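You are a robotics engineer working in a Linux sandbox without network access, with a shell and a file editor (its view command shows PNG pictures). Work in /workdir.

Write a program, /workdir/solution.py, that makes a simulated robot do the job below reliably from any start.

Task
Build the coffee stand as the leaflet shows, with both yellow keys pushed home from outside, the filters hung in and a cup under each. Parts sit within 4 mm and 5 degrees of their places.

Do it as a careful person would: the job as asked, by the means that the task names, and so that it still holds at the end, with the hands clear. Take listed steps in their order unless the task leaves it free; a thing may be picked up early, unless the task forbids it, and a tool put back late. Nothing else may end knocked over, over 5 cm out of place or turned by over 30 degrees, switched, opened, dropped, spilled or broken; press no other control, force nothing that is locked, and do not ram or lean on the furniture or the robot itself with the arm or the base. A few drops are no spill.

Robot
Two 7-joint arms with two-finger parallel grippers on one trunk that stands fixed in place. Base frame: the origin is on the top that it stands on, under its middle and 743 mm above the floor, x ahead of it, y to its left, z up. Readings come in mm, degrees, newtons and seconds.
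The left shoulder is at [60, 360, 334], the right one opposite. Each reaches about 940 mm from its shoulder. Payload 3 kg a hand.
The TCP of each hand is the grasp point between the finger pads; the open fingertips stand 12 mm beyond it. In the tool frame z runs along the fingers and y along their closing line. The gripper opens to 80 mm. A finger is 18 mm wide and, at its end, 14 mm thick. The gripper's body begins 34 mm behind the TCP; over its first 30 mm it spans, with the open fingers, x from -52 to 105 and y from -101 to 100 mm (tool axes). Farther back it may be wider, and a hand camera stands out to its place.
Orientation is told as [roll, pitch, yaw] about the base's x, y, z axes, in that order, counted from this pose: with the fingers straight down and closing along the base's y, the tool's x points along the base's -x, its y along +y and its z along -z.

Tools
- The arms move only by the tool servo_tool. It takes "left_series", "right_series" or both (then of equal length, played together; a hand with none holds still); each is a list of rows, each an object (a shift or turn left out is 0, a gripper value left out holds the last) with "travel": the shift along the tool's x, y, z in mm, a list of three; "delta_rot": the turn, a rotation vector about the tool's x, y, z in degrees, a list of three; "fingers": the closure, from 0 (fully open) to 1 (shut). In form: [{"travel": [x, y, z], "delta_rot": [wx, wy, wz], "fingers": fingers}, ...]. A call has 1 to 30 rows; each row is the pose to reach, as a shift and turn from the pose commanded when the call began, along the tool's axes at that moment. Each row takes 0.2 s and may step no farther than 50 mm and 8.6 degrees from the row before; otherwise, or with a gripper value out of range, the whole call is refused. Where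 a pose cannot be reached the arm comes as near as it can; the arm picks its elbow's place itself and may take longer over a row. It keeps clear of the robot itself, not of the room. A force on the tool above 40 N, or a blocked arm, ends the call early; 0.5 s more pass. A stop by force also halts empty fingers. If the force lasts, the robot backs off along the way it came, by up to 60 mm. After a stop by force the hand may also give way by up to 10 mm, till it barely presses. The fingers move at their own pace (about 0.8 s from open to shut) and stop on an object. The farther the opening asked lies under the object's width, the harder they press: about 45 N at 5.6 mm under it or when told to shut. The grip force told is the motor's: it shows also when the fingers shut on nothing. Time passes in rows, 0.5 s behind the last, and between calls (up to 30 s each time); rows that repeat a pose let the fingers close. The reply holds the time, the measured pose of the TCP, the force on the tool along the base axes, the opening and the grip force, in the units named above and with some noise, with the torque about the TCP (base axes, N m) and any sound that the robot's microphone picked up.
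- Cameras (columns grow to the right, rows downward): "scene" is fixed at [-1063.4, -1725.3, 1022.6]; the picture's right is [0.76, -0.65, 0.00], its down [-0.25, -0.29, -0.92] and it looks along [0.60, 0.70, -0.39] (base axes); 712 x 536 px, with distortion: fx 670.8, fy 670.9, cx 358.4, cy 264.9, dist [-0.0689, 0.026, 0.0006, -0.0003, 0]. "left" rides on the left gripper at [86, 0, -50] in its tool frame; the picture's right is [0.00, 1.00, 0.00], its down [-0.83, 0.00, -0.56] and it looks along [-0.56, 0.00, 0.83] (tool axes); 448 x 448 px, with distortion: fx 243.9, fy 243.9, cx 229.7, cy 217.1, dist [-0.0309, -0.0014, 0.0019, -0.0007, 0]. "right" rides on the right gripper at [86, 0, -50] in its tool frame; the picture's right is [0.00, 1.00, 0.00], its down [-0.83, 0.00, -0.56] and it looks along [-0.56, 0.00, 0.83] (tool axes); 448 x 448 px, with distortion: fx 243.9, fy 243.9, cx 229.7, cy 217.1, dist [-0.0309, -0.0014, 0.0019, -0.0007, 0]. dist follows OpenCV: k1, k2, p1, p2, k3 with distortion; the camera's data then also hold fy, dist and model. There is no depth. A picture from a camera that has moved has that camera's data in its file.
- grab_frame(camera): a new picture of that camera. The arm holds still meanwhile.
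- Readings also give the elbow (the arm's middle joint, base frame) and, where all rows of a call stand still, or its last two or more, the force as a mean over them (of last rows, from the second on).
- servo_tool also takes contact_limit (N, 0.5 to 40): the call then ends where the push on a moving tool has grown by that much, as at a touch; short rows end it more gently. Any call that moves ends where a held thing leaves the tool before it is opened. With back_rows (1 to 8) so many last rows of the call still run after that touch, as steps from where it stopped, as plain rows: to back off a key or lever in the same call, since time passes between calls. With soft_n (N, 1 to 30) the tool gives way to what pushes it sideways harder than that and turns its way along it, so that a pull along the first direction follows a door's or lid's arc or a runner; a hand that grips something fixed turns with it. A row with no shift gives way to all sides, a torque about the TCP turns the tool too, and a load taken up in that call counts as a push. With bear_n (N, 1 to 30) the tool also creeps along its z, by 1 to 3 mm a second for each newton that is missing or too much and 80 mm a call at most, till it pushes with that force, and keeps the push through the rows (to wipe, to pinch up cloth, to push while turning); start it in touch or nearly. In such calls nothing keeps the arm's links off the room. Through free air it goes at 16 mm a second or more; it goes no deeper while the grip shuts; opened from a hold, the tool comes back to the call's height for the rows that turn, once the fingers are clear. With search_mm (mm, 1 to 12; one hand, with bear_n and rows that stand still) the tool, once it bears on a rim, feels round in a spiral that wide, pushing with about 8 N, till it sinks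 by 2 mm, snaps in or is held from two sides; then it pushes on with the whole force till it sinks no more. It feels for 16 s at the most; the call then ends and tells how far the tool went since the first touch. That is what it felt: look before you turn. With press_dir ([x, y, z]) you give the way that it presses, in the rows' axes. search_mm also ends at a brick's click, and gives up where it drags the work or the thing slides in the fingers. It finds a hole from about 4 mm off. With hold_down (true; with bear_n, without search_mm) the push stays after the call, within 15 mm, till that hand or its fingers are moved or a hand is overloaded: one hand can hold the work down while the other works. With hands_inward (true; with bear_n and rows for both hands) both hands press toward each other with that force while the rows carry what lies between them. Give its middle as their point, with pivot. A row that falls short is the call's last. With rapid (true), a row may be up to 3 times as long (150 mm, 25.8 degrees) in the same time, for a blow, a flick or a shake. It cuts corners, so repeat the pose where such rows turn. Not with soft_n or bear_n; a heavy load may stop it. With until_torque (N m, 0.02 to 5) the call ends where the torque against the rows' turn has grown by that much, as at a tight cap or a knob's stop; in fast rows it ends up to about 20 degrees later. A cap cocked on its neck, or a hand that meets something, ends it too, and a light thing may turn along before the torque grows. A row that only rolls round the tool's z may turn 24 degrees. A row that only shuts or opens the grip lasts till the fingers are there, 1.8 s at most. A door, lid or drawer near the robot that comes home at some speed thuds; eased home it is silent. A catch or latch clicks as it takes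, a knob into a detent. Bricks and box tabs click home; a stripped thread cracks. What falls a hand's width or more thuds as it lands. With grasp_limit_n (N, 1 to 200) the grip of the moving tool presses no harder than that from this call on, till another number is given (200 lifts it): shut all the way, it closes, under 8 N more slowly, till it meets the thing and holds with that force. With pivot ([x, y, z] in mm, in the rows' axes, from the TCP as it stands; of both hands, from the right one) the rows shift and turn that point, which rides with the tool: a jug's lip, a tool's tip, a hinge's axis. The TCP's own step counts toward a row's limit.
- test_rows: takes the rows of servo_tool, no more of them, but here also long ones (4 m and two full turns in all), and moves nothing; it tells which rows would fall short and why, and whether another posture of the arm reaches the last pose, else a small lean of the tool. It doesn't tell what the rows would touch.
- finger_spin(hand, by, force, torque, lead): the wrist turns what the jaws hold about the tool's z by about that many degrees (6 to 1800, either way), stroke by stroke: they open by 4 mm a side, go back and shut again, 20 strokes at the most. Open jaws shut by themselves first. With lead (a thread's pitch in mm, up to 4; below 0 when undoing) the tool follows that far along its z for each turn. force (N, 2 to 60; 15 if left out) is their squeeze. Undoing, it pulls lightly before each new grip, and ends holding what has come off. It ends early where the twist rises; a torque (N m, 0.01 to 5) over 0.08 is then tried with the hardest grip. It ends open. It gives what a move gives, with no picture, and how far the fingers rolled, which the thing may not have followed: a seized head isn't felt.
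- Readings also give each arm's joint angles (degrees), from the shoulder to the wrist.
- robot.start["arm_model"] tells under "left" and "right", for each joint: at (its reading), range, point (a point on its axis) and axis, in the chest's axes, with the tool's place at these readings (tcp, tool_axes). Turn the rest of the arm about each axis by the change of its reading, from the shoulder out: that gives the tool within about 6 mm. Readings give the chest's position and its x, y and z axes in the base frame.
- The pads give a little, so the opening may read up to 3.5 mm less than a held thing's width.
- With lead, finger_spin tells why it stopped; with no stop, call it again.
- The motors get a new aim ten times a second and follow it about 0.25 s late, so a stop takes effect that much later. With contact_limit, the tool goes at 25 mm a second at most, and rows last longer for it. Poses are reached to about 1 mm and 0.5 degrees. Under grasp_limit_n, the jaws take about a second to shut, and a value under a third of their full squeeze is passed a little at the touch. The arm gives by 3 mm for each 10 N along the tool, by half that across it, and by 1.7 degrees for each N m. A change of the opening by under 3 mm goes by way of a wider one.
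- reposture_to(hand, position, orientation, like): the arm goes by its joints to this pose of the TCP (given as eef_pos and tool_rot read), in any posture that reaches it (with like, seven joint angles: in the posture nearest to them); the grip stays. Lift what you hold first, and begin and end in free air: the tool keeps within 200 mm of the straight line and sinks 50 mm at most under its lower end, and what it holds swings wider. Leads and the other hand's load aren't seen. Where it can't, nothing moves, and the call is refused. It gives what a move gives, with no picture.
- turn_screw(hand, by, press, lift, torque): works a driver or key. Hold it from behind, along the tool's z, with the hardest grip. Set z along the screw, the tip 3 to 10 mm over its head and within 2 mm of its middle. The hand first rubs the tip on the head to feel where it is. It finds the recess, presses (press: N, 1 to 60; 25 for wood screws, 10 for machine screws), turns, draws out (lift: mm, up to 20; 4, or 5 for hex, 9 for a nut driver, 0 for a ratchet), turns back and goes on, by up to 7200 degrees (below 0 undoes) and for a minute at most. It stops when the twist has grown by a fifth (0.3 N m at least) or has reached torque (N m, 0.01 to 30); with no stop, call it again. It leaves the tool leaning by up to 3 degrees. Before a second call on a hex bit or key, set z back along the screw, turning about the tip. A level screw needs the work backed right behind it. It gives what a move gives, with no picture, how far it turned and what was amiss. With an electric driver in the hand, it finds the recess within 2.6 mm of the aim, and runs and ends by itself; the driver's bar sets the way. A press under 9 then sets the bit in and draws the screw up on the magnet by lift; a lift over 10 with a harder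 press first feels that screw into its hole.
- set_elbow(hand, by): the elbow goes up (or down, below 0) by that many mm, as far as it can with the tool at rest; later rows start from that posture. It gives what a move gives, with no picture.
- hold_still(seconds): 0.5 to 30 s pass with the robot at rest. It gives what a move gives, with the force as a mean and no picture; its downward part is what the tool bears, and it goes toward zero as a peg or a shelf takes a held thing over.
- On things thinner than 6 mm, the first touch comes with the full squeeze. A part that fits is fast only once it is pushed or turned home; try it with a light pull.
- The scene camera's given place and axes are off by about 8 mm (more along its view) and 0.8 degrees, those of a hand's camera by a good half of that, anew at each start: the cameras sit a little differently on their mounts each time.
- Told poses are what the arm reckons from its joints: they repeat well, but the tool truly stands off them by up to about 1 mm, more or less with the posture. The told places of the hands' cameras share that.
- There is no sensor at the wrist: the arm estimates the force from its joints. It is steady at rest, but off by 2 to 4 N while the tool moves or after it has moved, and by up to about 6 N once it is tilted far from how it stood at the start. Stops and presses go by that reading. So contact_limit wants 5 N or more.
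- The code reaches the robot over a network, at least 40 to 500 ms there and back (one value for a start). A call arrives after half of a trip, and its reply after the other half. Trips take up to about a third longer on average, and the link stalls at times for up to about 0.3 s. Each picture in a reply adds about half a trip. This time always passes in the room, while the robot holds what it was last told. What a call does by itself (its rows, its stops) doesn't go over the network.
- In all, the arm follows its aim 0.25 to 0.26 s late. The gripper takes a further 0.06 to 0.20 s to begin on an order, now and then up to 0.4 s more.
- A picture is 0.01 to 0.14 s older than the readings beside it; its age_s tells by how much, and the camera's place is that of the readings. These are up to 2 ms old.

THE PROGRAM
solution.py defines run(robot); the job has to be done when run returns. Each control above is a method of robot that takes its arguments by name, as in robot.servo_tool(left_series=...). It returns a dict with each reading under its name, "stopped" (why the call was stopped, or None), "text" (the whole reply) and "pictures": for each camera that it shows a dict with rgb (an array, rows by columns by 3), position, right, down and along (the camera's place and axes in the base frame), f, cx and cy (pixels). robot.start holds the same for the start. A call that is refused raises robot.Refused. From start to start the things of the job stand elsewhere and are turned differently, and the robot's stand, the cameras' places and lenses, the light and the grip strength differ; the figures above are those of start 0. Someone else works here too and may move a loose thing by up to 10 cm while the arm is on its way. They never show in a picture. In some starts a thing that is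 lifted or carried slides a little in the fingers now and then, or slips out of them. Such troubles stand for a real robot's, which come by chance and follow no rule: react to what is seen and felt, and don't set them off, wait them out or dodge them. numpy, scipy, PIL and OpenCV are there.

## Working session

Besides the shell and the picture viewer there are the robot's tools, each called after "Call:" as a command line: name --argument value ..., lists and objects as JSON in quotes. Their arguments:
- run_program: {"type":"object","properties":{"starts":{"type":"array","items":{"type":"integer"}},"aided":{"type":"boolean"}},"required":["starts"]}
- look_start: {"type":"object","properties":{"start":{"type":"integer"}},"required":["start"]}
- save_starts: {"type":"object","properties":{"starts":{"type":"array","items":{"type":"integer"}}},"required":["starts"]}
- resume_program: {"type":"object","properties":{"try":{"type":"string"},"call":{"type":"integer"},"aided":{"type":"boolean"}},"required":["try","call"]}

Start 0 reads:
t: 0.0
left_eef_pos: [634.3, 82.0, 302.7]
left_tool_rot: [0.0, 0.0, 0.0]
left_contact_force: [0.0, 0.0, 0.0]
left_ft_torque: [0.0, 0.0, 0.0]
left_opening: 80.0
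left_finger_force: 0.1
left_joint angles: [20.5, 17.0, 6.0, 100.3, -2.0, 62.8, 27.1]
left_elbow: [217.0, 292.1, 611.9]
right_eef_pos: [694.5, -359.9, 302.8]
right_tool_rot: [0.0, 0.0, 0.0]
right_contact_force: [0.0, 0.0, 0.0]
right_ft_torque: [0.0, 0.0, 0.0]
right_opening: 80.0
right_finger_force: 0.1
right_joint angles: [0.3, 16.3, -0.3, 101.3, 0.1, 62.5, -0.1]
right_elbow: [228.1, -359.9, 613.8]
chest position: [-0.1, 0.1, 334.0]
chest axes: [[1.0, 0.0, 0.0], [0.0, 1.0, 0.0], [0.0, 0.0, 1.0]]
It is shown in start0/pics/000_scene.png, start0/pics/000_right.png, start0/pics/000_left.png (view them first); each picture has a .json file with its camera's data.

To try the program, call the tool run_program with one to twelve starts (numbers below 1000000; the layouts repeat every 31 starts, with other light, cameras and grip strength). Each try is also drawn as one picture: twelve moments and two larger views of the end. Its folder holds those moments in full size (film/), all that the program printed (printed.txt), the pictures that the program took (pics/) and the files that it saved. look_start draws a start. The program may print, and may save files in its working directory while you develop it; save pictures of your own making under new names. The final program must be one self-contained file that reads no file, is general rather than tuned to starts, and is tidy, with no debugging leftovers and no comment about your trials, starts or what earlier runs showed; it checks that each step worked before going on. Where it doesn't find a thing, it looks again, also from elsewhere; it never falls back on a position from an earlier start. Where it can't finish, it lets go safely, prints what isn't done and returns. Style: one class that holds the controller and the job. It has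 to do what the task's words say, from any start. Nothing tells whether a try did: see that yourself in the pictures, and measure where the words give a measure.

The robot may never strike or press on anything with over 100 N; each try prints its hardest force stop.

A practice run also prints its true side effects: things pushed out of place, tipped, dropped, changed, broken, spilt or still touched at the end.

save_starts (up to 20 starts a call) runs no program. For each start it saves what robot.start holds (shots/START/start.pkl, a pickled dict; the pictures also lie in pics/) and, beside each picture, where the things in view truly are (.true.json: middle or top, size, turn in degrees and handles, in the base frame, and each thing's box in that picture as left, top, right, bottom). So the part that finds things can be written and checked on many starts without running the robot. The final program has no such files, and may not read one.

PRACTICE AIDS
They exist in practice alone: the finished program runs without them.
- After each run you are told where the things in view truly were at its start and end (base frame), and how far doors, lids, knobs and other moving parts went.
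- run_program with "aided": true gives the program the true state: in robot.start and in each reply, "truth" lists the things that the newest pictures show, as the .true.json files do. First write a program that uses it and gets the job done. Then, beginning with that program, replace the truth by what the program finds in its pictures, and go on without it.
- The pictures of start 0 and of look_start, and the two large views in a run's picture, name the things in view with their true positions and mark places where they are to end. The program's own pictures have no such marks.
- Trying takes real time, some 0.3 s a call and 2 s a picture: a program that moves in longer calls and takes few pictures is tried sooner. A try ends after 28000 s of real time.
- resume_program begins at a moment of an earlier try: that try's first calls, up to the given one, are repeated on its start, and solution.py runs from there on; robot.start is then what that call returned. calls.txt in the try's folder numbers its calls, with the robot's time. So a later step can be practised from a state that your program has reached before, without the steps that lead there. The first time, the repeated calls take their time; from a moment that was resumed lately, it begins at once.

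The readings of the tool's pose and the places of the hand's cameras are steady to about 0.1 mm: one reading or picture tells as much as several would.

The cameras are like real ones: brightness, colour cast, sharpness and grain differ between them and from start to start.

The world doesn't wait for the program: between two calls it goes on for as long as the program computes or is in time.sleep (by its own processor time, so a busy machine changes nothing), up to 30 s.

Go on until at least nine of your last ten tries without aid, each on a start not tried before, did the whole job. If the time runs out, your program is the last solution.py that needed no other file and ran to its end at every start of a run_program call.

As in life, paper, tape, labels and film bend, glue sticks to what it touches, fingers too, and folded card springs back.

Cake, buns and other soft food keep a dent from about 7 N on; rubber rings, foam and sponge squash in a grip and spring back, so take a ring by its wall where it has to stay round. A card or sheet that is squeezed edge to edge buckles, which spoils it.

```bash
cd /workdir && ls -laR . | head -60 && cat start0/pics/*.json; nproc; free -g; python3 -V; pip list 2>/dev/null
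```

```text
.:
total 16
drwxr-xr-x  4 agent agent 4096 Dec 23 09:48 .
drwxr-xr-x 22 root  root  4096 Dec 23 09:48 ..
drwxr-xr-x  2 agent agent 4096 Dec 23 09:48 pics
drwxr-xr-x  3 agent agent 4096 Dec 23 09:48 start0

./pics:
total 8
drwxr-xr-x 2 agent agent 4096 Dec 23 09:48 .
drwxr-xr-x 4 agent agent 4096 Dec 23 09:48 ..

./start0:
total 12
drwxr-xr-x 3 agent agent 4096 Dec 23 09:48 .
drwxr-xr-x 4 agent agent 4096 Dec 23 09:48 ..
drwxr-xr-x 2 agent agent 4096 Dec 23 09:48 pics

./start0/pics:
total 1348
drwxr-xr-x 2 agent agent   4096 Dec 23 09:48 .
drwxr-xr-x 3 agent agent   4096 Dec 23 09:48 ..
-rw-r--r-- 1 agent agent    271 Jan  1  1970 000_left.json
-rw-r--r-- 1 agent agent 315741 Jan  1  1970 000_left.png
-rw-r--r-- 1 agent agent    271 Jan  1  1970 000_right.json
-rw-r--r-- 1 agent agent 318093 Jan  1  1970 000_right.png
-rw-r--r-- 1 agent agent    274 Jan  1  1970 000_scene.json
-rw-r--r-- 1 agent agent 719863 Jan  1  1970 000_scene.png
{"position": [548.2, 82.2, 353.0], "right": [0.0003, 1.0, 0.0006], "down": [0.8268, -0.0007, 0.5624], "along": [0.5624, 0.0003, -0.8268], "f": 243.9, "cx": 229.7, "cy": 217.1, "fy": 243.9, "dist": [-0.0309, -0.0014, 0.0019, -0.0007, 0], "model": "radial", "age_s": 0.044}{"position": [607.6, -361.0, 354.0], "right": [0.0005, 1.0, 0.0004], "down": [0.8268, -0.0006, 0.5625], "along": [0.5625, -0.0, -0.8268], "f": 243.9, "cx": 229.7, "cy": 217.1, "fy": 243.9, "dist": [-0.0309, -0.0014, 0.0019, -0.0007, 0], "model": "radial", "age_s": 0.027}{"position": [-1063.4, -1725.3, 1022.6], "right": [0.759, -0.6511, 0.0], "down": [-0.2518, -0.2935, -0.9222], "along": [0.6004, 0.7, -0.3867], "f": 670.8, "cx": 358.4, "cy": 264.9, "fy": 670.9, "dist": [-0.0689, 0.026, 0.0006, -0.0003, 0], "model": "radial", "age_s": 0.102}2
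               total        used        free      shared  buff/cache   available
Mem:               3           0           3           0           0           3
Swap:              0           0           0
Python 3.13.15
```

View /workdir/start0/pics/000_scene.png

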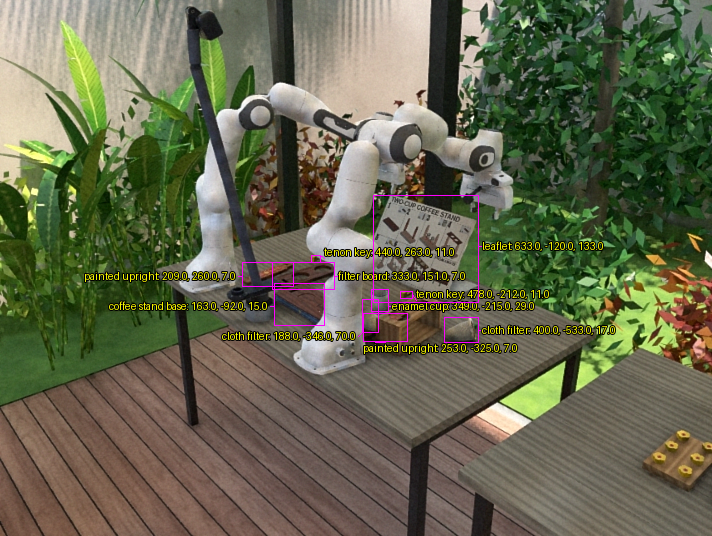

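View /workdir/start0/pics/000_right.png

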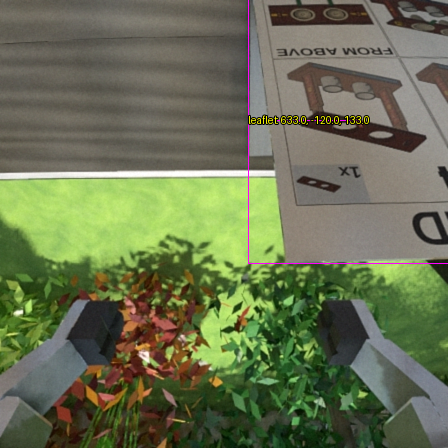

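View /workdir/start0/pics/000_left.png

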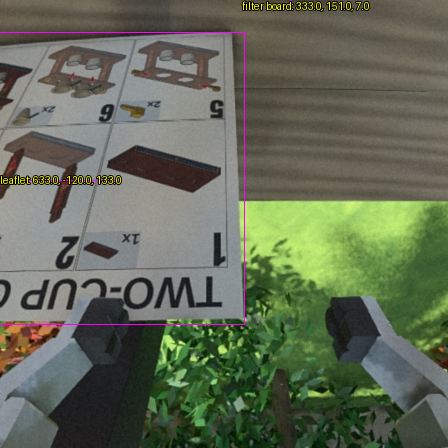

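Call:
save_starts --starts '[0,1,2,3,4,5,6,7,8,9,10,11,12,13,14,15,16,17,18,19]'

```text
shots/0: start.pkl, pics/000_scene.true.json, pics/000_right.true.json, pics/000_left.true.json
shots/1: start.pkl, pics/000_scene.true.json, pics/000_right.true.json, pics/000_left.true.json
shots/2: start.pkl, pics/000_scene.true.json, pics/000_right.true.json, pics/000_left.true.json
shots/3: start.pkl, pics/000_scene.true.json, pics/000_right.true.json, pics/000_left.true.json
shots/4: start.pkl, pics/000_scene.true.json, pics/000_right.true.json, pics/000_left.true.json
shots/5: start.pkl, pics/000_scene.true.json, pics/000_right.true.json, pics/000_left.true.json
shots/6: start.pkl, pics/000_scene.true.json, pics/000_right.true.json, pics/000_left.true.json
shots/7: start.pkl, pics/000_scene.true.json, pics/000_right.true.json, pics/000_left.true.json
shots/8: start.pkl, pics/000_scene.true.json, pics/000_right.true.json, pics/000_left.true.json
shots/9: start.pkl, pics/000_scene.true.json, pics/000_right.true.json, pics/000_left.true.json
shots/10: start.pkl, pics/000_scene.true.json, pics/000_right.true.json, pics/000_left.true.json
shots/11: start.pkl, pics/000_scene.true.json, pics/000_right.true.json, pics/000_left.true.json
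shots/12: start.pkl, pics/000_scene.true.json, pics/000_right.true.json, pics/000_left.true.json
shots/13: start.pkl, pics/000_scene.true.json, pics/000_right.true.json, pics/000_left.true.json
shots/14: start.pkl, pics/000_scene.true.json, pics/000_right.true.json, pics/000_left.true.json
shots/15: start.pkl, pics/000_scene.true.json, pics/000_right.true.json, pics/000_left.true.json
shots/16: start.pkl, pics/000_scene.true.json, pics/000_right.true.json, pics/000_left.true.json
shots/17: start.pkl, pics/000_scene.true.json, pics/000_right.true.json, pics/000_left.true.json
shots/18: start.pkl, pics/000_scene.true.json, pics/000_right.true.json, pics/000_left.true.json
shots/19: start.pkl, pics/000_scene.true.json, pics/000_right.true.json, pics/000_left.true.json
```

Call:
look_start --start 1

```text
t: 0.0
left_eef_pos: [556.2, -63.2, 352.3]
left_tool_rot: [0.0, 0.0, 0.0]
left_contact_force: [0.0, 0.0, 0.0]
left_ft_torque: [0.0, 0.0, 0.0]
left_opening: 80.0
left_finger_force: 0.1
left_joint angles: [37.2, 17.7, 3.7, 91.9, -1.2, 70.4, 41.2]
left_elbow: [196.0, 250.0, 609.9]
right_eef_pos: [393.6, -536.9, 294.0]
right_tool_rot: [0.0, 0.0, 0.0]
right_contact_force: [0.0, 0.0, 0.0]
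right_ft_torque: [0.0, 0.0, 0.0]
right_opening: 80.0
right_finger_force: 0.0
right_joint angles: [-29.1, -27.6, 1.1, 152.3, 0.6, 55.3, -28.4]
right_elbow: [-3.3, -323.1, 652.2]
chest position: [-0.0, -0.0, 333.9]
chest axes: [[1.0, 0.0004, 0.0], [-0.0004, 1.0, 0.0], [0.0, 0.0, 1.0]]
pictures: runs/002_start1/pics/000_scene.png, runs/002_start1/pics/000_right.png, runs/002_start1/pics/000_left.png
```

```bash
cd /workdir && ls -R shots/0 runs; for f in shots/0/pics/*.true.json; do echo $f; cat $f; echo; done; python3 -c "
import pickle
d=pickle.load(open('shots/0/start.pkl','rb'))
for k,v in d.items():
    if k!='pictures': print(k, v)
for k,v in d['pictures'].items():
    print(k, {a:(b if a!='rgb' else b.shape) for a,b in v.items()})
"; python3 -c "import numpy, scipy, cv2, PIL; print(numpy.__version__, scipy.__version__, cv2.__version__, PIL.__version__)"; python3 -c "import matplotlib" ; python3 -c "import mujoco"; which gcc g++ cc
```

```text
runs:
002_start1

runs/002_start1:
pics

runs/002_start1/pics:
000_left.json
000_left.png
000_right.json
000_right.png
000_scene.json
000_scene.png

shots/0:
pics
start.pkl

shots/0/pics:
000_left.json
000_left.png
000_left.true.json
000_right.json
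000_right.png
000_right.true.json
000_scene.json
000_scene.png
000_scene.true.json
shots/0/pics/000_left.true.json
{"time_s": 0.0, "things": [{"name": "coffee stand base", "centre": [163.0, -92.0, 15.0], "size": [310.0, 130.0, 30.0], "yaw": 89.0, "tilt": 0, "foot_top_z": [0.0, 30.0]}, {"name": "filter board", "centre": [333.0, 151.0, 7.0], "size": [310.0, 100.0, 14.0], "yaw": -1.0, "tilt": 0, "foot_top_z": [0.0, 14.0], "box": [242, -21, 340, -13]}, {"name": "painted upright", "centre": [209.0, 260.0, 7.0], "size": [14.0, 50.0, 228.0], "yaw": 7.0, "tilt": 90, "foot_top_z": [0.0, 14.0]}, {"name": "tenon key", "centre": [440.0, 263.0, 11.0], "size": [54.0, 16.0, 22.0], "yaw": -163.0, "tilt": 0, "foot_top_z": [0.0, 22.0]}, {"name": "cloth filter", "centre": [188.0, -346.0, 70.0], "size": [146.0, 82.0, 100.0], "yaw": -156.0, "tilt": 84, "foot_top_z": [-17.0, 157.0]}, {"name": "painted upright", "centre": [253.0, -325.0, 7.0], "size": [14.0, 50.0, 228.0], "yaw": -7.0, "tilt": 90, "foot_top_z": [0.0, 14.0]}, {"name": "tenon key", "centre": [478.0, -212.0, 11.0], "size": [54.0, 16.0, 22.0], "yaw": -173.0, "tilt": 0, "foot_top_z": [0.0, 22.0]}, {"name": "enamel cup", "centre": [349.0, -215.0, 29.0], "size": [79.0, 56.0, 58.0], "yaw": 21.0, "tilt": 0, "foot_top_z": [0.0, 58.0]}, {"name": "cloth filter", "centre": [400.0, -533.0, 17.0], "size": [146.0, 82.0, 100.0], "yaw": 35.0, "tilt": 72, "foot_top_z": [-60.0, 93.0]}, {"name": "leaflet", "centre": [633.0, -120.0, 133.0], "size": [420.0, 193.0, 265.0], "yaw": -88.0, "tilt": 0, "foot_top_z": [0.0, 265.0], "box": [-9, 32, 244, 324]}]}
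shots/0/pics/000_right.true.json
{"time_s": 0.0, "things": [{"name": "coffee stand base", "centre": [163.0, -92.0, 15.0], "size": [310.0, 130.0, 30.0], "yaw": 89.0, "tilt": 0, "foot_top_z": [0.0, 30.0]}, {"name": "filter board", "centre": [333.0, 151.0, 7.0], "size": [310.0, 100.0, 14.0], "yaw": -1.0, "tilt": 0, "foot_top_z": [0.0, 14.0]}, {"name": "painted upright", "centre": [209.0, 260.0, 7.0], "size": [14.0, 50.0, 228.0], "yaw": 7.0, "tilt": 90, "foot_top_z": [0.0, 14.0]}, {"name": "tenon key", "centre": [440.0, 263.0, 11.0], "size": [54.0, 16.0, 22.0], "yaw": -163.0, "tilt": 0, "foot_top_z": [0.0, 22.0]}, {"name": "cloth filter", "centre": [188.0, -346.0, 70.0], "size": [146.0, 82.0, 100.0], "yaw": -156.0, "tilt": 84, "foot_top_z": [-17.0, 157.0]}, {"name": "painted upright", "centre": [253.0, -325.0, 7.0], "size": [14.0, 50.0, 228.0], "yaw": -7.0, "tilt": 90, "foot_top_z": [0.0, 14.0]}, {"name": "tenon key", "centre": [478.0, -212.0, 11.0], "size": [54.0, 16.0, 22.0], "yaw": -173.0, "tilt": 0, "foot_top_z": [0.0, 22.0]}, {"name": "enamel cup", "centre": [349.0, -215.0, 29.0], "size": [79.0, 56.0, 58.0], "yaw": 21.0, "tilt": 0, "foot_top_z": [0.0, 58.0]}, {"name": "cloth filter", "centre": [400.0, -533.0, 17.0], "size": [146.0, 82.0, 100.0], "yaw": 35.0, "tilt": 72, "foot_top_z": [-60.0, 93.0]}, {"name": "leaflet", "centre": [633.0, -120.0, 133.0], "size": [420.0, 193.0, 265.0], "yaw": -88.0, "tilt": 0, "foot_top_z": [0.0, 265.0], "box": [248, -21, 469, 263]}]}
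shots/0/pics/000_scene.true.json
{"time_s": 0.0, "things": [{"name": "coffee stand base", "centre": [163.0, -92.0, 15.0], "size": [310.0, 130.0, 30.0], "yaw": 89.0, "tilt": 0, "foot_top_z": [0.0, 30.0], "box": [274, 283, 324, 325]}, {"name": "filter board", "centre": [333.0, 151.0, 7.0], "size": [310.0, 100.0, 14.0], "yaw": -1.0, "tilt": 0, "foot_top_z": [0.0, 14.0], "box": [272, 262, 334, 289]}, {"name": "painted upright", "centre": [209.0, 260.0, 7.0], "size": [14.0, 50.0, 228.0], "yaw": 7.0, "tilt": 90, "foot_top_z": [0.0, 14.0], "box": [242, 262, 293, 286]}, {"name": "tenon key", "centre": [440.0, 263.0, 11.0], "size": [54.0, 16.0, 22.0], "yaw": -163.0, "tilt": 0, "foot_top_z": [0.0, 22.0], "box": [311, 255, 320, 262]}, {"name": "cloth filter", "centre": [188.0, -346.0, 70.0], "size": [146.0, 82.0, 100.0], "yaw": -156.0, "tilt": 84, "foot_top_z": [-17.0, 157.0], "box": [362, 299, 378, 332]}, {"name": "painted upright", "centre": [253.0, -325.0, 7.0], "size": [14.0, 50.0, 228.0], "yaw": -7.0, "tilt": 90, "foot_top_z": [0.0, 14.0], "box": [363, 313, 407, 341]}, {"name": "tenon key", "centre": [478.0, -212.0, 11.0], "size": [54.0, 16.0, 22.0], "yaw": -173.0, "tilt": 0, "foot_top_z": [0.0, 22.0], "box": [400, 291, 412, 298]}, {"name": "enamel cup", "centre": [349.0, -215.0, 29.0], "size": [79.0, 56.0, 58.0], "yaw": 21.0, "tilt": 0, "foot_top_z": [0.0, 58.0], "box": [371, 289, 388, 311]}, {"name": "cloth filter", "centre": [400.0, -533.0, 17.0], "size": [146.0, 82.0, 100.0], "yaw": 35.0, "tilt": 72, "foot_top_z": [-60.0, 93.0], "box": [444, 317, 478, 342]}, {"name": "leaflet", "centre": [633.0, -120.0, 133.0], "size": [420.0, 193.0, 265.0], "yaw": -88.0, "tilt": 0, "foot_top_z": [0.0, 265.0], "box": [373, 195, 478, 302]}]}
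stopped None
text t: 0.0
left_eef_pos: [634.3, 82.0, 302.7]
left_tool_rot: [0.0, 0.0, 0.0]
left_contact_force: [0.0, 0.0, 0.0]
left_ft_torque: [0.0, 0.0, 0.0]
left_opening: 80.0
left_finger_force: 0.1
left_joint angles: [20.5, 17.0, 6.0, 100.3, -2.0, 62.8, 27.1]
left_elbow: [217.0, 292.1, 611.9]
right_eef_pos: [694.5, -359.9, 302.8]
right_tool_rot: [0.0, 0.0, 0.0]
right_contact_force: [0.0, 0.0, 0.0]
right_ft_torque: [0.0, 0.0, 0.0]
right_opening: 80.0
right_finger_force: 0.1
right_joint angles: [0.3, 16.3, -0.3, 101.3, 0.1, 62.5, -0.1]
right_elbow: [228.1, -359.9, 613.8]
chest position: [-0.1, 0.1, 334.0]
chest axes: [[1.0, 0.0, 0.0], [0.0, 1.0, 0.0], [0.0, 0.0, 1.0]]
t 0.0
left_eef_pos [634.3, 82.0, 302.7]
left_tool_rot [0.0, 0.0, 0.0]
left_contact_force [0.0, 0.0, 0.0]
left_ft_torque [0.0, 0.0, 0.0]
left_opening 80.0
left_finger_force 0.1
left_joint angles [20.5, 17.0, 6.0, 100.3, -2.0, 62.8, 27.1]
left_elbow [217.0, 292.1, 611.9]
right_eef_pos [694.5, -359.9, 302.8]
right_tool_rot [0.0, 0.0, 0.0]
right_contact_force [0.0, 0.0, 0.0]
right_ft_torque [0.0, 0.0, 0.0]
right_opening 80.0
right_finger_force 0.1
right_joint angles [0.3, 16.3, -0.3, 101.3, 0.1, 62.5, -0.1]
right_elbow [228.1, -359.9, 613.8]
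chest position [-0.1, 0.1, 334.0]
chest axes [[1.0, 0.0, 0.0], [0.0, 1.0, 0.0], [0.0, 0.0, 1.0]]
arm_model {'left': {'at': [20.47, 17.02, 5.97, 100.31, -1.97, 62.77, 27.09], 'range': [[-164.0, 164.0], [-99.0, 99.0], [-164.0, 164.0], [6.0, 174.0], [-164.0, 164.0], [-33.0, 179.0], [-209.0, 119.0]], 'point': [[60.0, 360.0, 0.0], [60.0, 360.0, 0.0], [146.6, 327.7, 302.2], [217.1, 292.2, 278.2], [556.0, 122.1, 175.9], [556.0, 122.1, 175.9], [634.4, 82.0, 68.9]], 'axis': [[0.0, 0.0, -1.0], [0.3497, 0.9369, 0.0], [-0.2742, 0.1023, -0.9562], [0.441, 0.897, -0.0305], [-0.7918, 0.4048, 0.4574], [0.4553, 0.8903, 0.0001], [-0.0002, 0.0, 1.0]], 'slides': [False, False, False, False, False, False, False], 'tcp': [634.4, 82.0, -31.1], 'tool_axes': [[-1.0, -0.0001, -0.0002], [-0.0001, 1.0, 0.0], [0.0002, 0.0, -1.0]]}, 'right': {'at': [0.3, 16.28, -0.33, 101.26, 0.1, 62.45, -0.07], 'range': [[-164.0, 164.0], [-99.0, 99.0], [-164.0, 164.0], [6.0, 174.0], [-164.0, 164.0], [-33.0, 179.0], [-209.0, 119.0]], 'point': [[60.0, -360.0, 0.0], [60.0, -360.0, 0.0], [148.6, -359.5, 303.4], [227.8, -359.6, 280.3], [606.4, -359.8, 175.9], [606.4, -359.8, 175.9], [694.4, -359.9, 68.9]], 'axis': [[0.0, 0.0, 1.0], [-0.0053, 1.0, 0.0], [0.2802, 0.0015, 0.9599], [0.0002, 1.0, -0.0016], [0.8867, -0.0009, -0.4624], [0.001, 1.0, 0.0], [0.0001, 0.0, -1.0]], 'slides': [False, False, False, False, False, False, False], 'tcp': [694.4, -359.9, -31.1], 'tool_axes': [[-1.0, -0.0001, -0.0001], [-0.0001, 1.0, 0.0], [0.0001, 0.0, -1.0]]}}
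scene {'position': array([-1063.4, -1725.3,  1022.6]), 'right': array([ 0.759 , -0.6511,  0.    ]), 'down': array([-0.2518, -0.2935, -0.9222]), 'along': array([ 0.6004,  0.7   , -0.3867]), 'f': 670.8, 'cx': 358.4, 'cy': 264.9, 'fy': 670.9, 'dist': array([-0.0689,  0.026 ,  0.0006, -0.0003,  0.    ]), 'model': 'radial', 'age_s': 0.102, 'rgb': (536, 712, 3)}
right {'position': array([ 607.6, -361. ,  354. ]), 'right': array([5.e-04, 1.e+00, 4.e-04]), 'down': array([ 8.268e-01, -6.000e-04,  5.625e-01]), 'along': array([ 0.5625, -0.    , -0.8268]), 'f': 243.9, 'cx': 229.7, 'cy': 217.1, 'fy': 243.9, 'dist': array([-0.0309, -0.0014,  0.0019, -0.0007,  0.    ]), 'model': 'radial', 'age_s': 0.027, 'rgb': (448, 448, 3)}
left {'position': array([548.2,  82.2, 353. ]), 'right': array([3.e-04, 1.e+00, 6.e-04]), 'down': array([ 8.268e-01, -7.000e-04,  5.624e-01]), 'along': array([ 5.624e-01,  3.000e-04, -8.268e-01]), 'f': 243.9, 'cx': 229.7, 'cy': 217.1, 'fy': 243.9, 'dist': array([-0.0309, -0.0014,  0.0019, -0.0007,  0.    ]), 'model': 'radial', 'age_s': 0.044, 'rgb': (448, 448, 3)}
2.3.5 1.16.1 4.12.0 12.3.0Traceback (most recent call last):
  File "<string>", line 1, in <module>
    import matplotlib
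ModuleNotFoundError: No module named 'matplotlib'
which: no gcc in (/usr/local/sbin:/usr/local/bin:/usr/sbin:/usr/bin:/sbin:/bin)
which: no g++ in (/usr/local/sbin:/usr/local/bin:/usr/sbin:/usr/bin:/sbin:/bin)
which: no cc in (/usr/local/sbin:/usr/local/bin:/usr/sbin:/usr/bin:/sbin:/bin)
```

View /workdir/runs/002_start1/pics/000_scene.png

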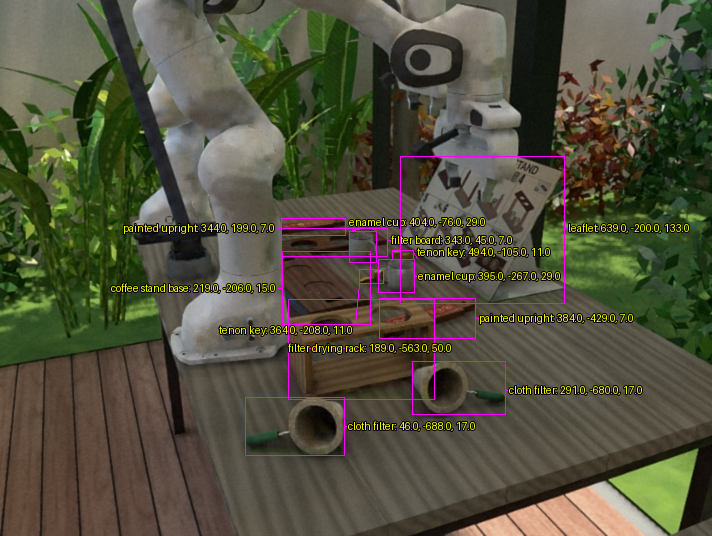

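View /workdir/runs/002_start1/pics/000_left.png

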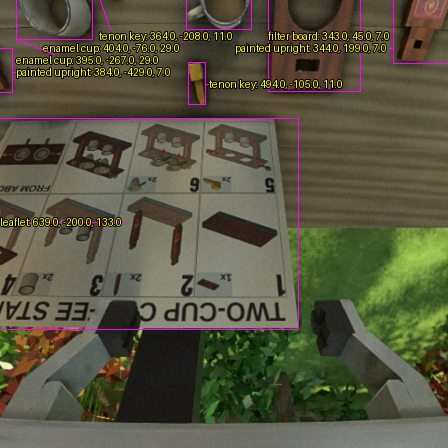

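View /workdir/runs/002_start1/pics/000_right.png

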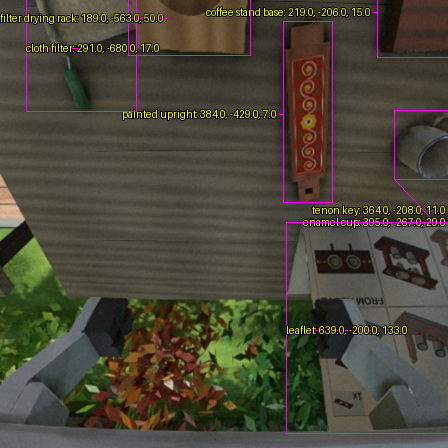

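```bash
cd /workdir && cat > tab.py <<'E'
import json,glob,sys,pickle
for s in sorted(int(x.split('/')[1]) for x in glob.glob('shots/*')):
    seen={}
    for f in glob.glob(f'shots/{s}/pics/*.true.json'):
        for t in json.load(open(f))['things']:
            seen[(t['name'],tuple(t['centre']))]=t
    d=pickle.load(open(f'shots/{s}/start.pkl','rb'))
    print('---',s,d['left_eef_pos'],d['right_eef_pos'],d['scene']['position'] if 'scene' in d else '', d['pictures']['left']['f'],d['pictures']['right']['f'], d['pictures']['left']['rgb'].shape, d['pictures']['scene']['rgb'].shape, d['chest position'])
    for k in sorted(seen):
        t=seen[k]; print('   ',t['name'],t['centre'],t['size'],t['yaw'],t['tilt'],{a:b for a,b in t.items() if a not in('name','centre','size','yaw','tilt','box','foot_top_z')} or '')
E
python3 tab.py
```

```text
--- 0 [634.3, 82.0, 302.7] [694.5, -359.9, 302.8]  243.9 243.9 (448, 448, 3) (536, 712, 3) [-0.1, 0.1, 334.0]
    cloth filter [188.0, -346.0, 70.0] [146.0, 82.0, 100.0] -156.0 84 
    cloth filter [400.0, -533.0, 17.0] [146.0, 82.0, 100.0] 35.0 72 
    coffee stand base [163.0, -92.0, 15.0] [310.0, 130.0, 30.0] 89.0 0 
    enamel cup [349.0, -215.0, 29.0] [79.0, 56.0, 58.0] 21.0 0 
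    filter board [333.0, 151.0, 7.0] [310.0, 100.0, 14.0] -1.0 0 
    leaflet [633.0, -120.0, 133.0] [420.0, 193.0, 265.0] -88.0 0 
    painted upright [209.0, 260.0, 7.0] [14.0, 50.0, 228.0] 7.0 90 
    painted upright [253.0, -325.0, 7.0] [14.0, 50.0, 228.0] -7.0 90 
    tenon key [440.0, 263.0, 11.0] [54.0, 16.0, 22.0] -163.0 0 
    tenon key [478.0, -212.0, 11.0] [54.0, 16.0, 22.0] -173.0 0 
--- 1 [556.2, -63.2, 352.3] [393.6, -536.9, 294.0]  243.9 243.9 (448, 448, 3) (536, 712, 3) [-0.0, -0.0, 333.9]
    cloth filter [46.0, -688.0, 17.0] [146.0, 82.0, 100.0] 147.0 72 
    cloth filter [291.0, -680.0, 17.0] [146.0, 82.0, 100.0] -6.0 72 
    coffee stand base [219.0, -206.0, 15.0] [310.0, 130.0, 30.0] -85.0 0 
    enamel cup [395.0, -267.0, 29.0] [79.0, 56.0, 58.0] 170.0 0 
    enamel cup [404.0, -76.0, 29.0] [79.0, 56.0, 58.0] -68.0 0 
    filter board [343.0, 45.0, 7.0] [310.0, 100.0, 14.0] 1.0 0 
    filter drying rack [189.0, -563.0, 50.0] [100.0, 220.0, 100.0] -92.0 0 
    leaflet [639.0, -200.0, 133.0] [420.0, 193.0, 265.0] -90.0 0 
    painted upright [344.0, 199.0, 7.0] [14.0, 50.0, 228.0] -2.0 90 
    painted upright [384.0, -429.0, 7.0] [14.0, 50.0, 228.0] 10.0 90 
    tenon key [364.0, -208.0, 11.0] [54.0, 16.0, 22.0] 0.0 0 
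    tenon key [494.0, -105.0, 11.0] [54.0, 16.0, 22.0] -172.0 0 
--- 2 [552.3, -89.1, 337.1] [403.5, -550.0, 258.0]  243.9 243.9 (448, 448, 3) (536, 712, 3) [-0.1, -0.2, 334.2]
    cloth filter [130.0, -556.0, 17.0] [146.0, 82.0, 100.0] -109.0 72 
    cloth filter [483.0, -593.0, 17.0] [146.0, 82.0, 100.0] 78.0 72 
    coffee stand base [237.0, -203.0, 15.0] [310.0, 130.0, 30.0] -84.0 0 
    enamel cup [417.0, -174.0, 29.0] [79.0, 56.0, 58.0] -6.0 0 
    enamel cup [458.0, -331.0, 29.0] [79.0, 56.0, 58.0] 101.0 0 
    filter board [270.0, 63.0, 7.0] [310.0, 100.0, 14.0] -1.0 0 
    filter drying rack [313.0, -567.0, 50.0] [100.0, 220.0, 100.0] -93.0 0 
    leaflet [633.0, -254.0, 133.0] [420.0, 193.0, 265.0] -89.0 0 
    painted upright [225.0, 209.0, 7.0] [14.0, 50.0, 228.0] 17.0 90 
    painted upright [324.0, -457.0, 7.0] [14.0, 50.0, 228.0] -3.0 90 
    tenon key [426.0, -87.0, 11.0] [54.0, 16.0, 22.0] -80.0 0 
    tenon key [490.0, -78.0, 11.0] [54.0, 16.0, 22.0] -76.0 0 
--- 3 [525.1, -29.7, 291.1] [694.4, -359.7, 290.8]  243.9 243.9 (448, 448, 3) (536, 712, 3) [-0.0, 0.0, 334.0]
    cloth filter [151.0, -634.0, 17.0] [146.0, 82.0, 100.0] 168.0 72 
    cloth filter [327.0, -573.0, 19.0] [146.0, 82.0, 100.0] -119.0 76 
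    coffee stand base [197.0, -140.0, 15.0] [310.0, 130.0, 30.0] -92.0 0 
    enamel cup [342.0, -267.0, 29.0] [79.0, 56.0, 58.0] -118.0 0 
    enamel cup [412.0, -156.0, 29.0] [79.0, 56.0, 58.0] 86.0 0 
    filter board [293.0, 104.0, 7.0] [310.0, 100.0, 14.0] 0.0 0 
    leaflet [588.0, -221.0, 133.0] [420.0, 193.0, 265.0] -90.0 0 
    painted upright [274.0, -365.0, 7.0] [14.0, 50.0, 228.0] 0.0 90 
    painted upright [299.0, 255.0, 7.0] [14.0, 50.0, 228.0] -25.0 90 
    tenon key [443.0, -30.0, 11.0] [54.0, 16.0, 22.0] 130.0 0 
--- 4 [647.6, -47.0, 290.3] [694.7, -360.4, 289.4]  243.9 243.9 (448, 448, 3) (536, 712, 3) [0.1, 0.1, 333.9]
    cloth filter [379.0, -461.0, 19.0] [146.0, 82.0, 100.0] 12.0 45 
    cloth filter [454.0, -636.0, 17.0] [146.0, 82.0, 100.0] 31.0 72 
    coffee stand base [216.0, -190.0, 15.0] [310.0, 130.0, 30.0] -89.0 0 
    enamel cup [352.0, -143.0, 29.0] [79.0, 56.0, 58.0] -13.0 0 
    enamel cup [417.0, -257.0, 29.0] [79.0, 56.0, 58.0] 66.0 0 
    filter board [315.0, 48.0, 7.0] [310.0, 100.0, 14.0] 3.0 0 
    leaflet [589.0, -200.0, 133.0] [420.0, 193.0, 265.0] -90.0 0 
    painted upright [240.0, -404.0, 7.0] [14.0, 50.0, 228.0] -8.0 90 
    painted upright [269.0, 180.0, 7.0] [14.0, 50.0, 228.0] 1.0 90 
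    tenon key [329.0, -55.0, 11.0] [54.0, 16.0, 22.0] -99.0 0 
    tenon key [443.0, -135.0, 11.0] [54.0, 16.0, 22.0] -7.0 0 
--- 5 [583.6, 178.8, 338.3] [491.0, -386.3, 304.3]  243.9 243.9 (448, 448, 3) (536, 712, 3) [0.1, -0.1, 334.0]
    cloth filter [251.0, -420.0, 17.0] [146.0, 82.0, 100.0] 36.0 72 
    cloth filter [523.0, -541.0, 17.0] [146.0, 82.0, 100.0] -107.0 72 
    coffee stand base [234.0, -93.0, 15.0] [310.0, 130.0, 30.0] -102.0 0 
    enamel cup [381.0, 0.0, 29.0] [79.0, 56.0, 58.0] -89.0 0 
    enamel cup [446.0, -149.0, 29.0] [79.0, 56.0, 58.0] 3.0 0 
    filter board [340.0, 154.0, 7.0] [310.0, 100.0, 14.0] -4.0 0 
    filter drying rack [369.0, -461.0, 50.0] [100.0, 220.0, 100.0] -91.0 0 
    leaflet [631.0, -68.0, 133.0] [420.0, 193.0, 265.0] -93.0 0 
    painted upright [343.0, -310.0, 7.0] [14.0, 50.0, 228.0] -1.0 90 
    painted upright [400.0, 291.0, 7.0] [14.0, 50.0, 228.0] -13.0 90 
    tenon key [397.0, -219.0, 11.0] [54.0, 16.0, 22.0] -173.0 0 
    tenon key [473.0, 44.0, 11.0] [54.0, 16.0, 22.0] 99.0 0 
--- 6 [564.8, 145.4, 333.6] [524.8, -419.8, 327.6]  243.9 243.9 (448, 448, 3) (536, 712, 3) [-0.2, 0.0, 334.1]
    cloth filter [217.0, -414.0, 17.0] [146.0, 82.0, 100.0] -116.0 72 
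    cloth filter [529.0, -542.0, 17.0] [146.0, 82.0, 100.0] -74.0 72 
    coffee stand base [224.0, -104.0, 15.0] [310.0, 130.0, 30.0] -98.0 0 
    enamel cup [395.0, -131.0, 29.0] [79.0, 56.0, 58.0] 12.0 0 
    enamel cup [470.0, -37.0, 29.0] [79.0, 56.0, 58.0] -4.0 0 
    filter board [276.0, 155.0, 7.0] [310.0, 100.0, 14.0] -178.0 0 
    filter drying rack [403.0, -440.0, 50.0] [100.0, 220.0, 100.0] -89.0 0 
    leaflet [632.0, -63.0, 133.0] [420.0, 193.0, 265.0] -92.0 0 
    painted upright [405.0, -330.0, 7.0] [14.0, 50.0, 228.0] 1.0 90 
    painted upright [438.0, 257.0, 7.0] [14.0, 50.0, 228.0] -2.0 90 
    tenon key [381.0, -7.0, 11.0] [54.0, 16.0, 22.0] -27.0 0 
    tenon key [478.0, -137.0, 11.0] [54.0, 16.0, 22.0] -81.0 0 
--- 7 [629.3, -2.9, 310.8] [367.3, -562.6, 323.4]  243.9 243.9 (448, 448, 3) (536, 712, 3) [0.1, -0.1, 334.0]
    cloth filter [278.0, -660.0, 17.0] [146.0, 82.0, 100.0] 165.0 72 
    cloth filter [377.0, -398.0, 28.0] [146.0, 82.0, 100.0] -51.0 85 
    coffee stand base [228.0, -206.0, 15.0] [310.0, 130.0, 30.0] -83.0 0 
    enamel cup [395.0, -245.0, 29.0] [79.0, 56.0, 58.0] 165.0 0 
    enamel cup [400.0, -146.0, 29.0] [79.0, 56.0, 58.0] -86.0 0 
    filter board [321.0, 57.0, 7.0] [310.0, 100.0, 14.0] -3.0 0 
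    filter drying rack [231.0, -551.0, 50.0] [100.0, 220.0, 100.0] -100.0 0 
    leaflet [645.0, -226.0, 133.0] [420.0, 193.0, 265.0] -90.0 0 
    painted upright [232.0, 205.0, 7.0] [14.0, 50.0, 228.0] -16.0 90 
    painted upright [324.0, -415.0, 7.0] [14.0, 50.0, 228.0] -56.0 90 
    tenon key [481.0, -393.0, 11.0] [54.0, 16.0, 22.0] -127.0 0 
    tenon key [491.0, -179.0, 11.0] [54.0, 16.0, 22.0] 14.0 0 
--- 8 [643.6, 253.0, 257.5] [561.7, -366.8, 342.8]  243.9 243.9 (448, 448, 3) (536, 712, 3) [-0.0, 0.0, 334.1]
    cloth filter [120.0, -515.0, 17.0] [146.0, 82.0, 100.0] 134.0 72 
    cloth filter [447.0, -223.0, 27.0] [146.0, 82.0, 100.0] -51.0 86 
    coffee stand base [203.0, -111.0, 15.0] [310.0, 130.0, 30.0] -178.0 0 
    enamel cup [417.0, 98.0, 29.0] [79.0, 56.0, 58.0] -87.0 0 
    enamel cup [455.0, -136.0, 29.0] [79.0, 56.0, 58.0] 177.0 0 
    filter board [354.0, 213.0, 7.0] [310.0, 100.0, 14.0] 3.0 0 
    filter drying rack [276.0, -415.0, 50.0] [100.0, 220.0, 100.0] -90.0 0 
    leaflet [631.0, -118.0, 133.0] [420.0, 193.0, 265.0] -92.0 0 
    painted upright [267.0, 357.0, 7.0] [14.0, 50.0, 228.0] -11.0 90 
    painted upright [317.0, -263.0, 7.0] [14.0, 50.0, 228.0] -27.0 90 
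    tenon key [402.0, 2.0, 11.0] [54.0, 16.0, 22.0] 173.0 0 
    tenon key [460.0, -456.0, 11.0] [54.0, 16.0, 22.0] 91.0 0 
--- 9 [567.5, 124.1, 333.7] [525.7, -326.5, 285.0]  243.9 243.9 (448, 448, 3) (536, 712, 3) [0.1, 0.2, 334.0]
    cloth filter [115.0, -570.0, 17.0] [146.0, 82.0, 100.0] -50.0 72 
    cloth filter [406.0, -522.0, 17.0] [146.0, 82.0, 100.0] -119.0 72 
    coffee stand base [250.0, -107.0, 15.0] [310.0, 130.0, 30.0] -97.0 0 
    enamel cup [423.0, -153.0, 29.0] [79.0, 56.0, 58.0] -92.0 0 
    enamel cup [480.0, -49.0, 29.0] [79.0, 56.0, 58.0] 165.0 0 
    filter board [313.0, 148.0, 7.0] [310.0, 100.0, 14.0] -3.0 0 
    filter drying rack [261.0, -471.0, 50.0] [100.0, 220.0, 100.0] -95.0 0 
    leaflet [642.0, -100.0, 133.0] [420.0, 193.0, 265.0] -89.0 0 
    painted upright [275.0, -362.0, 7.0] [14.0, 50.0, 228.0] -5.0 90 
    painted upright [324.0, 288.0, 7.0] [14.0, 50.0, 228.0] 13.0 90 
    tenon key [389.0, 9.0, 11.0] [54.0, 16.0, 22.0] -145.0 0 
    tenon key [448.0, -332.0, 11.0] [54.0, 16.0, 22.0] 116.0 0 
--- 10 [545.5, 54.9, 269.5] [443.6, -362.9, 256.8]  243.9 243.9 (448, 448, 3) (536, 712, 3) [0.1, -0.1, 334.0]
    cloth filter [238.0, -333.0, 25.0] [146.0, 82.0, 100.0] 27.0 37 
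    cloth filter [385.0, -510.0, 55.0] [146.0, 82.0, 100.0] 136.0 9 
    coffee stand base [221.0, -83.0, 15.0] [310.0, 130.0, 30.0] -93.0 0 
    enamel cup [389.0, 17.0, 29.0] [79.0, 56.0, 58.0] 103.0 0 
    enamel cup [396.0, -159.0, 29.0] [79.0, 56.0, 58.0] -168.0 0 
    filter board [323.0, 157.0, 7.0] [310.0, 100.0, 14.0] 4.0 0 
    filter drying rack [320.0, -425.0, 50.0] [100.0, 220.0, 100.0] -90.0 0 
    leaflet [613.0, -131.0, 133.0] [420.0, 193.0, 265.0] -90.0 0 
    painted upright [204.0, 266.0, 7.0] [14.0, 50.0, 228.0] 4.0 90 
    painted upright [324.0, -315.0, 7.0] [14.0, 50.0, 228.0] -44.0 90 
    tenon key [166.0, -521.0, 11.0] [54.0, 16.0, 22.0] -69.0 0 
    tenon key [470.0, 13.0, 11.0] [54.0, 16.0, 22.0] -60.0 0 
--- 11 [647.7, -54.3, 282.7] [422.6, -529.5, 312.0]  243.9 243.9 (448, 448, 3) (536, 712, 3) [0.0, -0.0, 334.0]
    cloth filter [310.0, -622.0, 19.0] [146.0, 82.0, 100.0] 53.0 73 
    cloth filter [483.0, -645.0, 17.0] [146.0, 82.0, 100.0] -73.0 72 
    coffee stand base [266.0, -184.0, 15.0] [310.0, 130.0, 30.0] -91.0 0 
    enamel cup [397.0, -175.0, 29.0] [79.0, 56.0, 58.0] 168.0 0 
    enamel cup [438.0, -263.0, 29.0] [79.0, 56.0, 58.0] -179.0 0 
    filter board [355.0, 48.0, 7.0] [310.0, 100.0, 14.0] 0.0 0 
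    filter drying rack [354.0, -536.0, 50.0] [100.0, 220.0, 100.0] -94.0 0 
    leaflet [640.0, -189.0, 133.0] [420.0, 193.0, 265.0] -90.0 0 
    painted upright [202.0, 182.0, 7.0] [14.0, 50.0, 228.0] -17.0 90 
    painted upright [306.0, -410.0, 7.0] [14.0, 50.0, 228.0] -2.0 90 
    tenon key [508.0, -159.0, 11.0] [54.0, 16.0, 22.0] 84.0 0 
    tenon key [509.0, -267.0, 11.0] [54.0, 16.0, 22.0] 75.0 0 
--- 12 [534.8, 124.1, 292.5] [432.2, -323.4, 330.4]  243.9 243.9 (448, 448, 3) (536, 712, 3) [0.1, -0.1, 333.8]
    cloth filter [180.0, -544.0, 17.0] [146.0, 82.0, 100.0] 152.0 72 
    cloth filter [277.0, -360.0, 27.0] [146.0, 82.0, 100.0] 0.0 56 
    coffee stand base [264.0, -95.0, 15.0] [310.0, 130.0, 30.0] -86.0 0 
    enamel cup [411.0, -172.0, 29.0] [79.0, 56.0, 58.0] 69.0 0 
    enamel cup [450.0, -62.0, 29.0] [79.0, 56.0, 58.0] -138.0 0 
    filter board [364.0, 143.0, 7.0] [310.0, 100.0, 14.0] 1.0 0 
    filter drying rack [347.0, -482.0, 50.0] [100.0, 220.0, 100.0] -102.0 0 
    leaflet [644.0, -89.0, 133.0] [420.0, 193.0, 265.0] -89.0 0 
    painted upright [322.0, -309.0, 7.0] [14.0, 50.0, 228.0] 52.0 90 
    painted upright [356.0, 297.0, 7.0] [14.0, 50.0, 228.0] 9.0 90 
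    tenon key [455.0, 19.0, 11.0] [54.0, 16.0, 22.0] 166.0 0 
    tenon key [502.0, -155.0, 11.0] [54.0, 16.0, 22.0] -161.0 0 
--- 13 [665.9, 55.5, 273.9] [443.2, -328.5, 266.2]  243.9 243.9 (448, 448, 3) (536, 712, 3) [0.2, -0.1, 334.1]
    cloth filter [247.0, -365.0, 65.0] [146.0, 82.0, 100.0] -121.0 1 
    cloth filter [464.0, -560.0, 17.0] [146.0, 82.0, 100.0] 14.0 72 
    coffee stand base [189.0, -95.0, 15.0] [310.0, 130.0, 30.0] 103.0 0 
    enamel cup [383.0, -166.0, 29.0] [79.0, 56.0, 58.0] 8.0 0 
    enamel cup [410.0, -25.0, 29.0] [79.0, 56.0, 58.0] 27.0 0 
    filter board [353.0, 162.0, 7.0] [310.0, 100.0, 14.0] 3.0 0 
    filter drying rack [324.0, -436.0, 50.0] [100.0, 220.0, 100.0] -103.0 0 
    leaflet [639.0, -100.0, 133.0] [420.0, 193.0, 265.0] -90.0 0 
    painted upright [259.0, 291.0, 7.0] [14.0, 50.0, 228.0] 0.0 90 
    painted upright [354.0, -330.0, 7.0] [14.0, 50.0, 228.0] 43.0 90 
    tenon key [482.0, -150.0, 11.0] [54.0, 16.0, 22.0] 7.0 0 
    tenon key [504.0, -281.0, 11.0] [54.0, 16.0, 22.0] -69.0 0 
--- 14 [520.3, -0.6, 292.7] [408.0, -495.9, 311.1]  243.9 243.9 (448, 448, 3) (536, 712, 3) [0.0, 0.1, 333.9]
    cloth filter [445.0, -475.0, 21.0] [146.0, 82.0, 100.0] 44.0 72 
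    cloth filter [751.0, -313.0, 17.0] [146.0, 82.0, 100.0] -77.0 72 
    coffee stand base [300.0, -260.0, 15.0] [310.0, 130.0, 30.0] -72.0 0 
    enamel cup [391.0, -83.0, 29.0] [79.0, 56.0, 58.0] 32.0 0 
    enamel cup [482.0, -146.0, 29.0] [79.0, 56.0, 58.0] -73.0 0 
    filter board [194.0, -15.0, 7.0] [310.0, 100.0, 14.0] 50.0 0 
    filter drying rack [586.0, -464.0, 50.0] [100.0, 220.0, 100.0] -43.0 0 
    leaflet [579.0, 34.0, 133.0] [420.0, 193.0, 265.0] -45.0 0 
    painted upright [164.0, 112.0, 7.0] [14.0, 50.0, 228.0] 42.0 90 
    painted upright [509.0, -386.0, 7.0] [14.0, 50.0, 228.0] 23.0 90 
    tenon key [436.0, -9.0, 11.0] [54.0, 16.0, 22.0] -42.0 0 
    tenon key [600.0, -205.0, 11.0] [54.0, 16.0, 22.0] -155.0 0 
--- 15 [551.8, -92.3, 314.9] [322.2, -453.8, 337.4]  243.9 243.9 (448, 448, 3) (536, 712, 3) [-0.1, -0.0, 334.1]
    cloth filter [262.0, -452.0, 64.0] [146.0, 82.0, 100.0] -100.0 0 
    cloth filter [294.0, -637.0, 17.0] [146.0, 82.0, 100.0] 14.0 72 
    coffee stand base [236.0, -175.0, 15.0] [310.0, 130.0, 30.0] -90.0 0 
    enamel cup [434.0, -123.0, 29.0] [79.0, 56.0, 58.0] -160.0 0 
    enamel cup [447.0, -287.0, 29.0] [79.0, 56.0, 58.0] 121.0 0 
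    filter board [355.0, 45.0, 7.0] [310.0, 100.0, 14.0] 0.0 0 
    filter drying rack [188.0, -540.0, 50.0] [100.0, 220.0, 100.0] -84.0 0 
    leaflet [624.0, -309.0, 133.0] [420.0, 193.0, 265.0] -92.0 0 
    painted upright [237.0, 208.0, 7.0] [14.0, 50.0, 228.0] 34.0 90 
    painted upright [328.0, -444.0, 7.0] [14.0, 50.0, 228.0] -10.0 90 
    tenon key [377.0, -31.0, 11.0] [54.0, 16.0, 22.0] 7.0 0 
    tenon key [468.0, -566.0, 11.0] [54.0, 16.0, 22.0] 90.0 0 
--- 16 [603.6, 207.0, 379.5] [580.8, -365.2, 364.3]  243.9 243.9 (448, 448, 3) (536, 712, 3) [-0.0, -0.0, 334.1]
    cloth filter [157.0, -494.0, 44.0] [146.0, 82.0, 100.0] 91.0 11 
    cloth filter [338.0, -291.0, 31.0] [146.0, 82.0, 100.0] -149.0 63 
    coffee stand base [269.0, -76.0, 15.0] [310.0, 130.0, 30.0] -91.0 0 
    enamel cup [436.0, -89.0, 29.0] [79.0, 56.0, 58.0] 180.0 0 
    enamel cup [444.0, -12.0, 29.0] [79.0, 56.0, 58.0] 2.0 0 
    filter board [337.0, 150.0, 7.0] [310.0, 100.0, 14.0] -1.0 0 
    filter drying rack [280.0, -442.0, 50.0] [100.0, 220.0, 100.0] -93.0 0 
    leaflet [609.0, -144.0, 133.0] [420.0, 193.0, 265.0] -89.0 0 
    painted upright [327.0, -298.0, 7.0] [14.0, 50.0, 228.0] -24.0 90 
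    painted upright [359.0, 273.0, 7.0] [14.0, 50.0, 228.0] -11.0 90 
    tenon key [447.0, -230.0, 11.0] [54.0, 16.0, 22.0] 0.0 0 
    tenon key [482.0, -344.0, 11.0] [54.0, 16.0, 22.0] 95.0 0 
--- 17 [670.7, 189.4, 352.3] [694.3, -360.0, 240.6]  243.9 243.9 (448, 448, 3) (536, 712, 3) [0.0, 0.0, 333.9]
    cloth filter [186.0, -521.0, 17.0] [146.0, 82.0, 100.0] -156.0 72 
    cloth filter [337.0, -405.0, 65.0] [146.0, 82.0, 100.0] -79.0 0 
    coffee stand base [238.0, -44.0, 15.0] [310.0, 130.0, 30.0] -95.0 0 
    enamel cup [379.0, -79.0, 29.0] [79.0, 56.0, 58.0] -89.0 0 
    enamel cup [446.0, 6.0, 29.0] [79.0, 56.0, 58.0] 3.0 0 
    filter board [360.0, 209.0, 7.0] [310.0, 100.0, 14.0] 0.0 0 
    leaflet [639.0, 9.0, 133.0] [420.0, 193.0, 265.0] -88.0 0 
    painted upright [303.0, 323.0, 7.0] [14.0, 50.0, 228.0] 5.0 90 
    painted upright [359.0, -255.0, 7.0] [14.0, 50.0, 228.0] 4.0 90 
    tenon key [421.0, 106.0, 11.0] [54.0, 16.0, 22.0] 57.0 0 
    tenon key [492.0, -75.0, 11.0] [54.0, 16.0, 22.0] -43.0 0 
--- 18 [648.1, 204.5, 334.9] [547.6, -353.9, 321.8]  243.9 243.9 (448, 448, 3) (536, 712, 3) [-0.2, -0.2, 334.0]
    cloth filter [280.0, -307.0, 64.0] [146.0, 82.0, 100.0] -90.0 0 
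    cloth filter [483.0, -339.0, 20.0] [146.0, 82.0, 100.0] 61.0 43 
    coffee stand base [170.0, -42.0, 15.0] [310.0, 130.0, 30.0] -101.0 0 
    enamel cup [337.0, -176.0, 29.0] [79.0, 56.0, 58.0] 179.0 0 
    enamel cup [411.0, 23.0, 29.0] [79.0, 56.0, 58.0] -62.0 0 
    filter board [345.0, 200.0, 7.0] [310.0, 100.0, 14.0] 3.0 0 
    filter drying rack [320.0, -373.0, 50.0] [100.0, 220.0, 100.0] -93.0 0 
    leaflet [639.0, -50.0, 133.0] [420.0, 193.0, 265.0] -90.0 0 
    painted upright [241.0, 355.0, 7.0] [14.0, 50.0, 228.0] -8.0 90 
    painted upright [329.0, -263.0, 7.0] [14.0, 50.0, 228.0] 34.0 90 
    tenon key [277.0, -497.0, 11.0] [54.0, 16.0, 22.0] 140.0 0 
    tenon key [472.0, -119.0, 11.0] [54.0, 16.0, 22.0] 158.0 0 
--- 19 [658.3, 137.1, 350.1] [460.2, -313.9, 282.3]  243.9 243.9 (448, 448, 3) (536, 712, 3) [-0.1, 0.1, 333.8]
    cloth filter [392.0, -558.0, 17.0] [146.0, 82.0, 100.0] 14.0 72 
    cloth filter [416.0, -380.0, 17.0] [146.0, 82.0, 100.0] -137.0 60 
    coffee stand base [249.0, -88.0, 15.0] [310.0, 130.0, 30.0] -79.0 0 
    enamel cup [436.0, -203.0, 29.0] [79.0, 56.0, 58.0] -33.0 0 
    enamel cup [473.0, -55.0, 29.0] [79.0, 56.0, 58.0] -83.0 0 
    filter board [347.0, 161.0, 7.0] [310.0, 100.0, 14.0] 3.0 0 
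    filter drying rack [302.0, -462.0, 50.0] [100.0, 220.0, 100.0] -89.0 0 
    leaflet [639.0, -100.0, 133.0] [420.0, 193.0, 265.0] -90.0 0 
    painted upright [245.0, 293.0, 7.0] [14.0, 50.0, 228.0] 0.0 90 
    painted upright [304.0, -352.0, 7.0] [14.0, 50.0, 228.0] 54.0 90 
    tenon key [385.0, 14.0, 11.0] [54.0, 16.0, 22.0] 75.0 0 
    tenon key [488.0, 42.0, 11.0] [54.0, 16.0, 22.0] 132.0 0 
```

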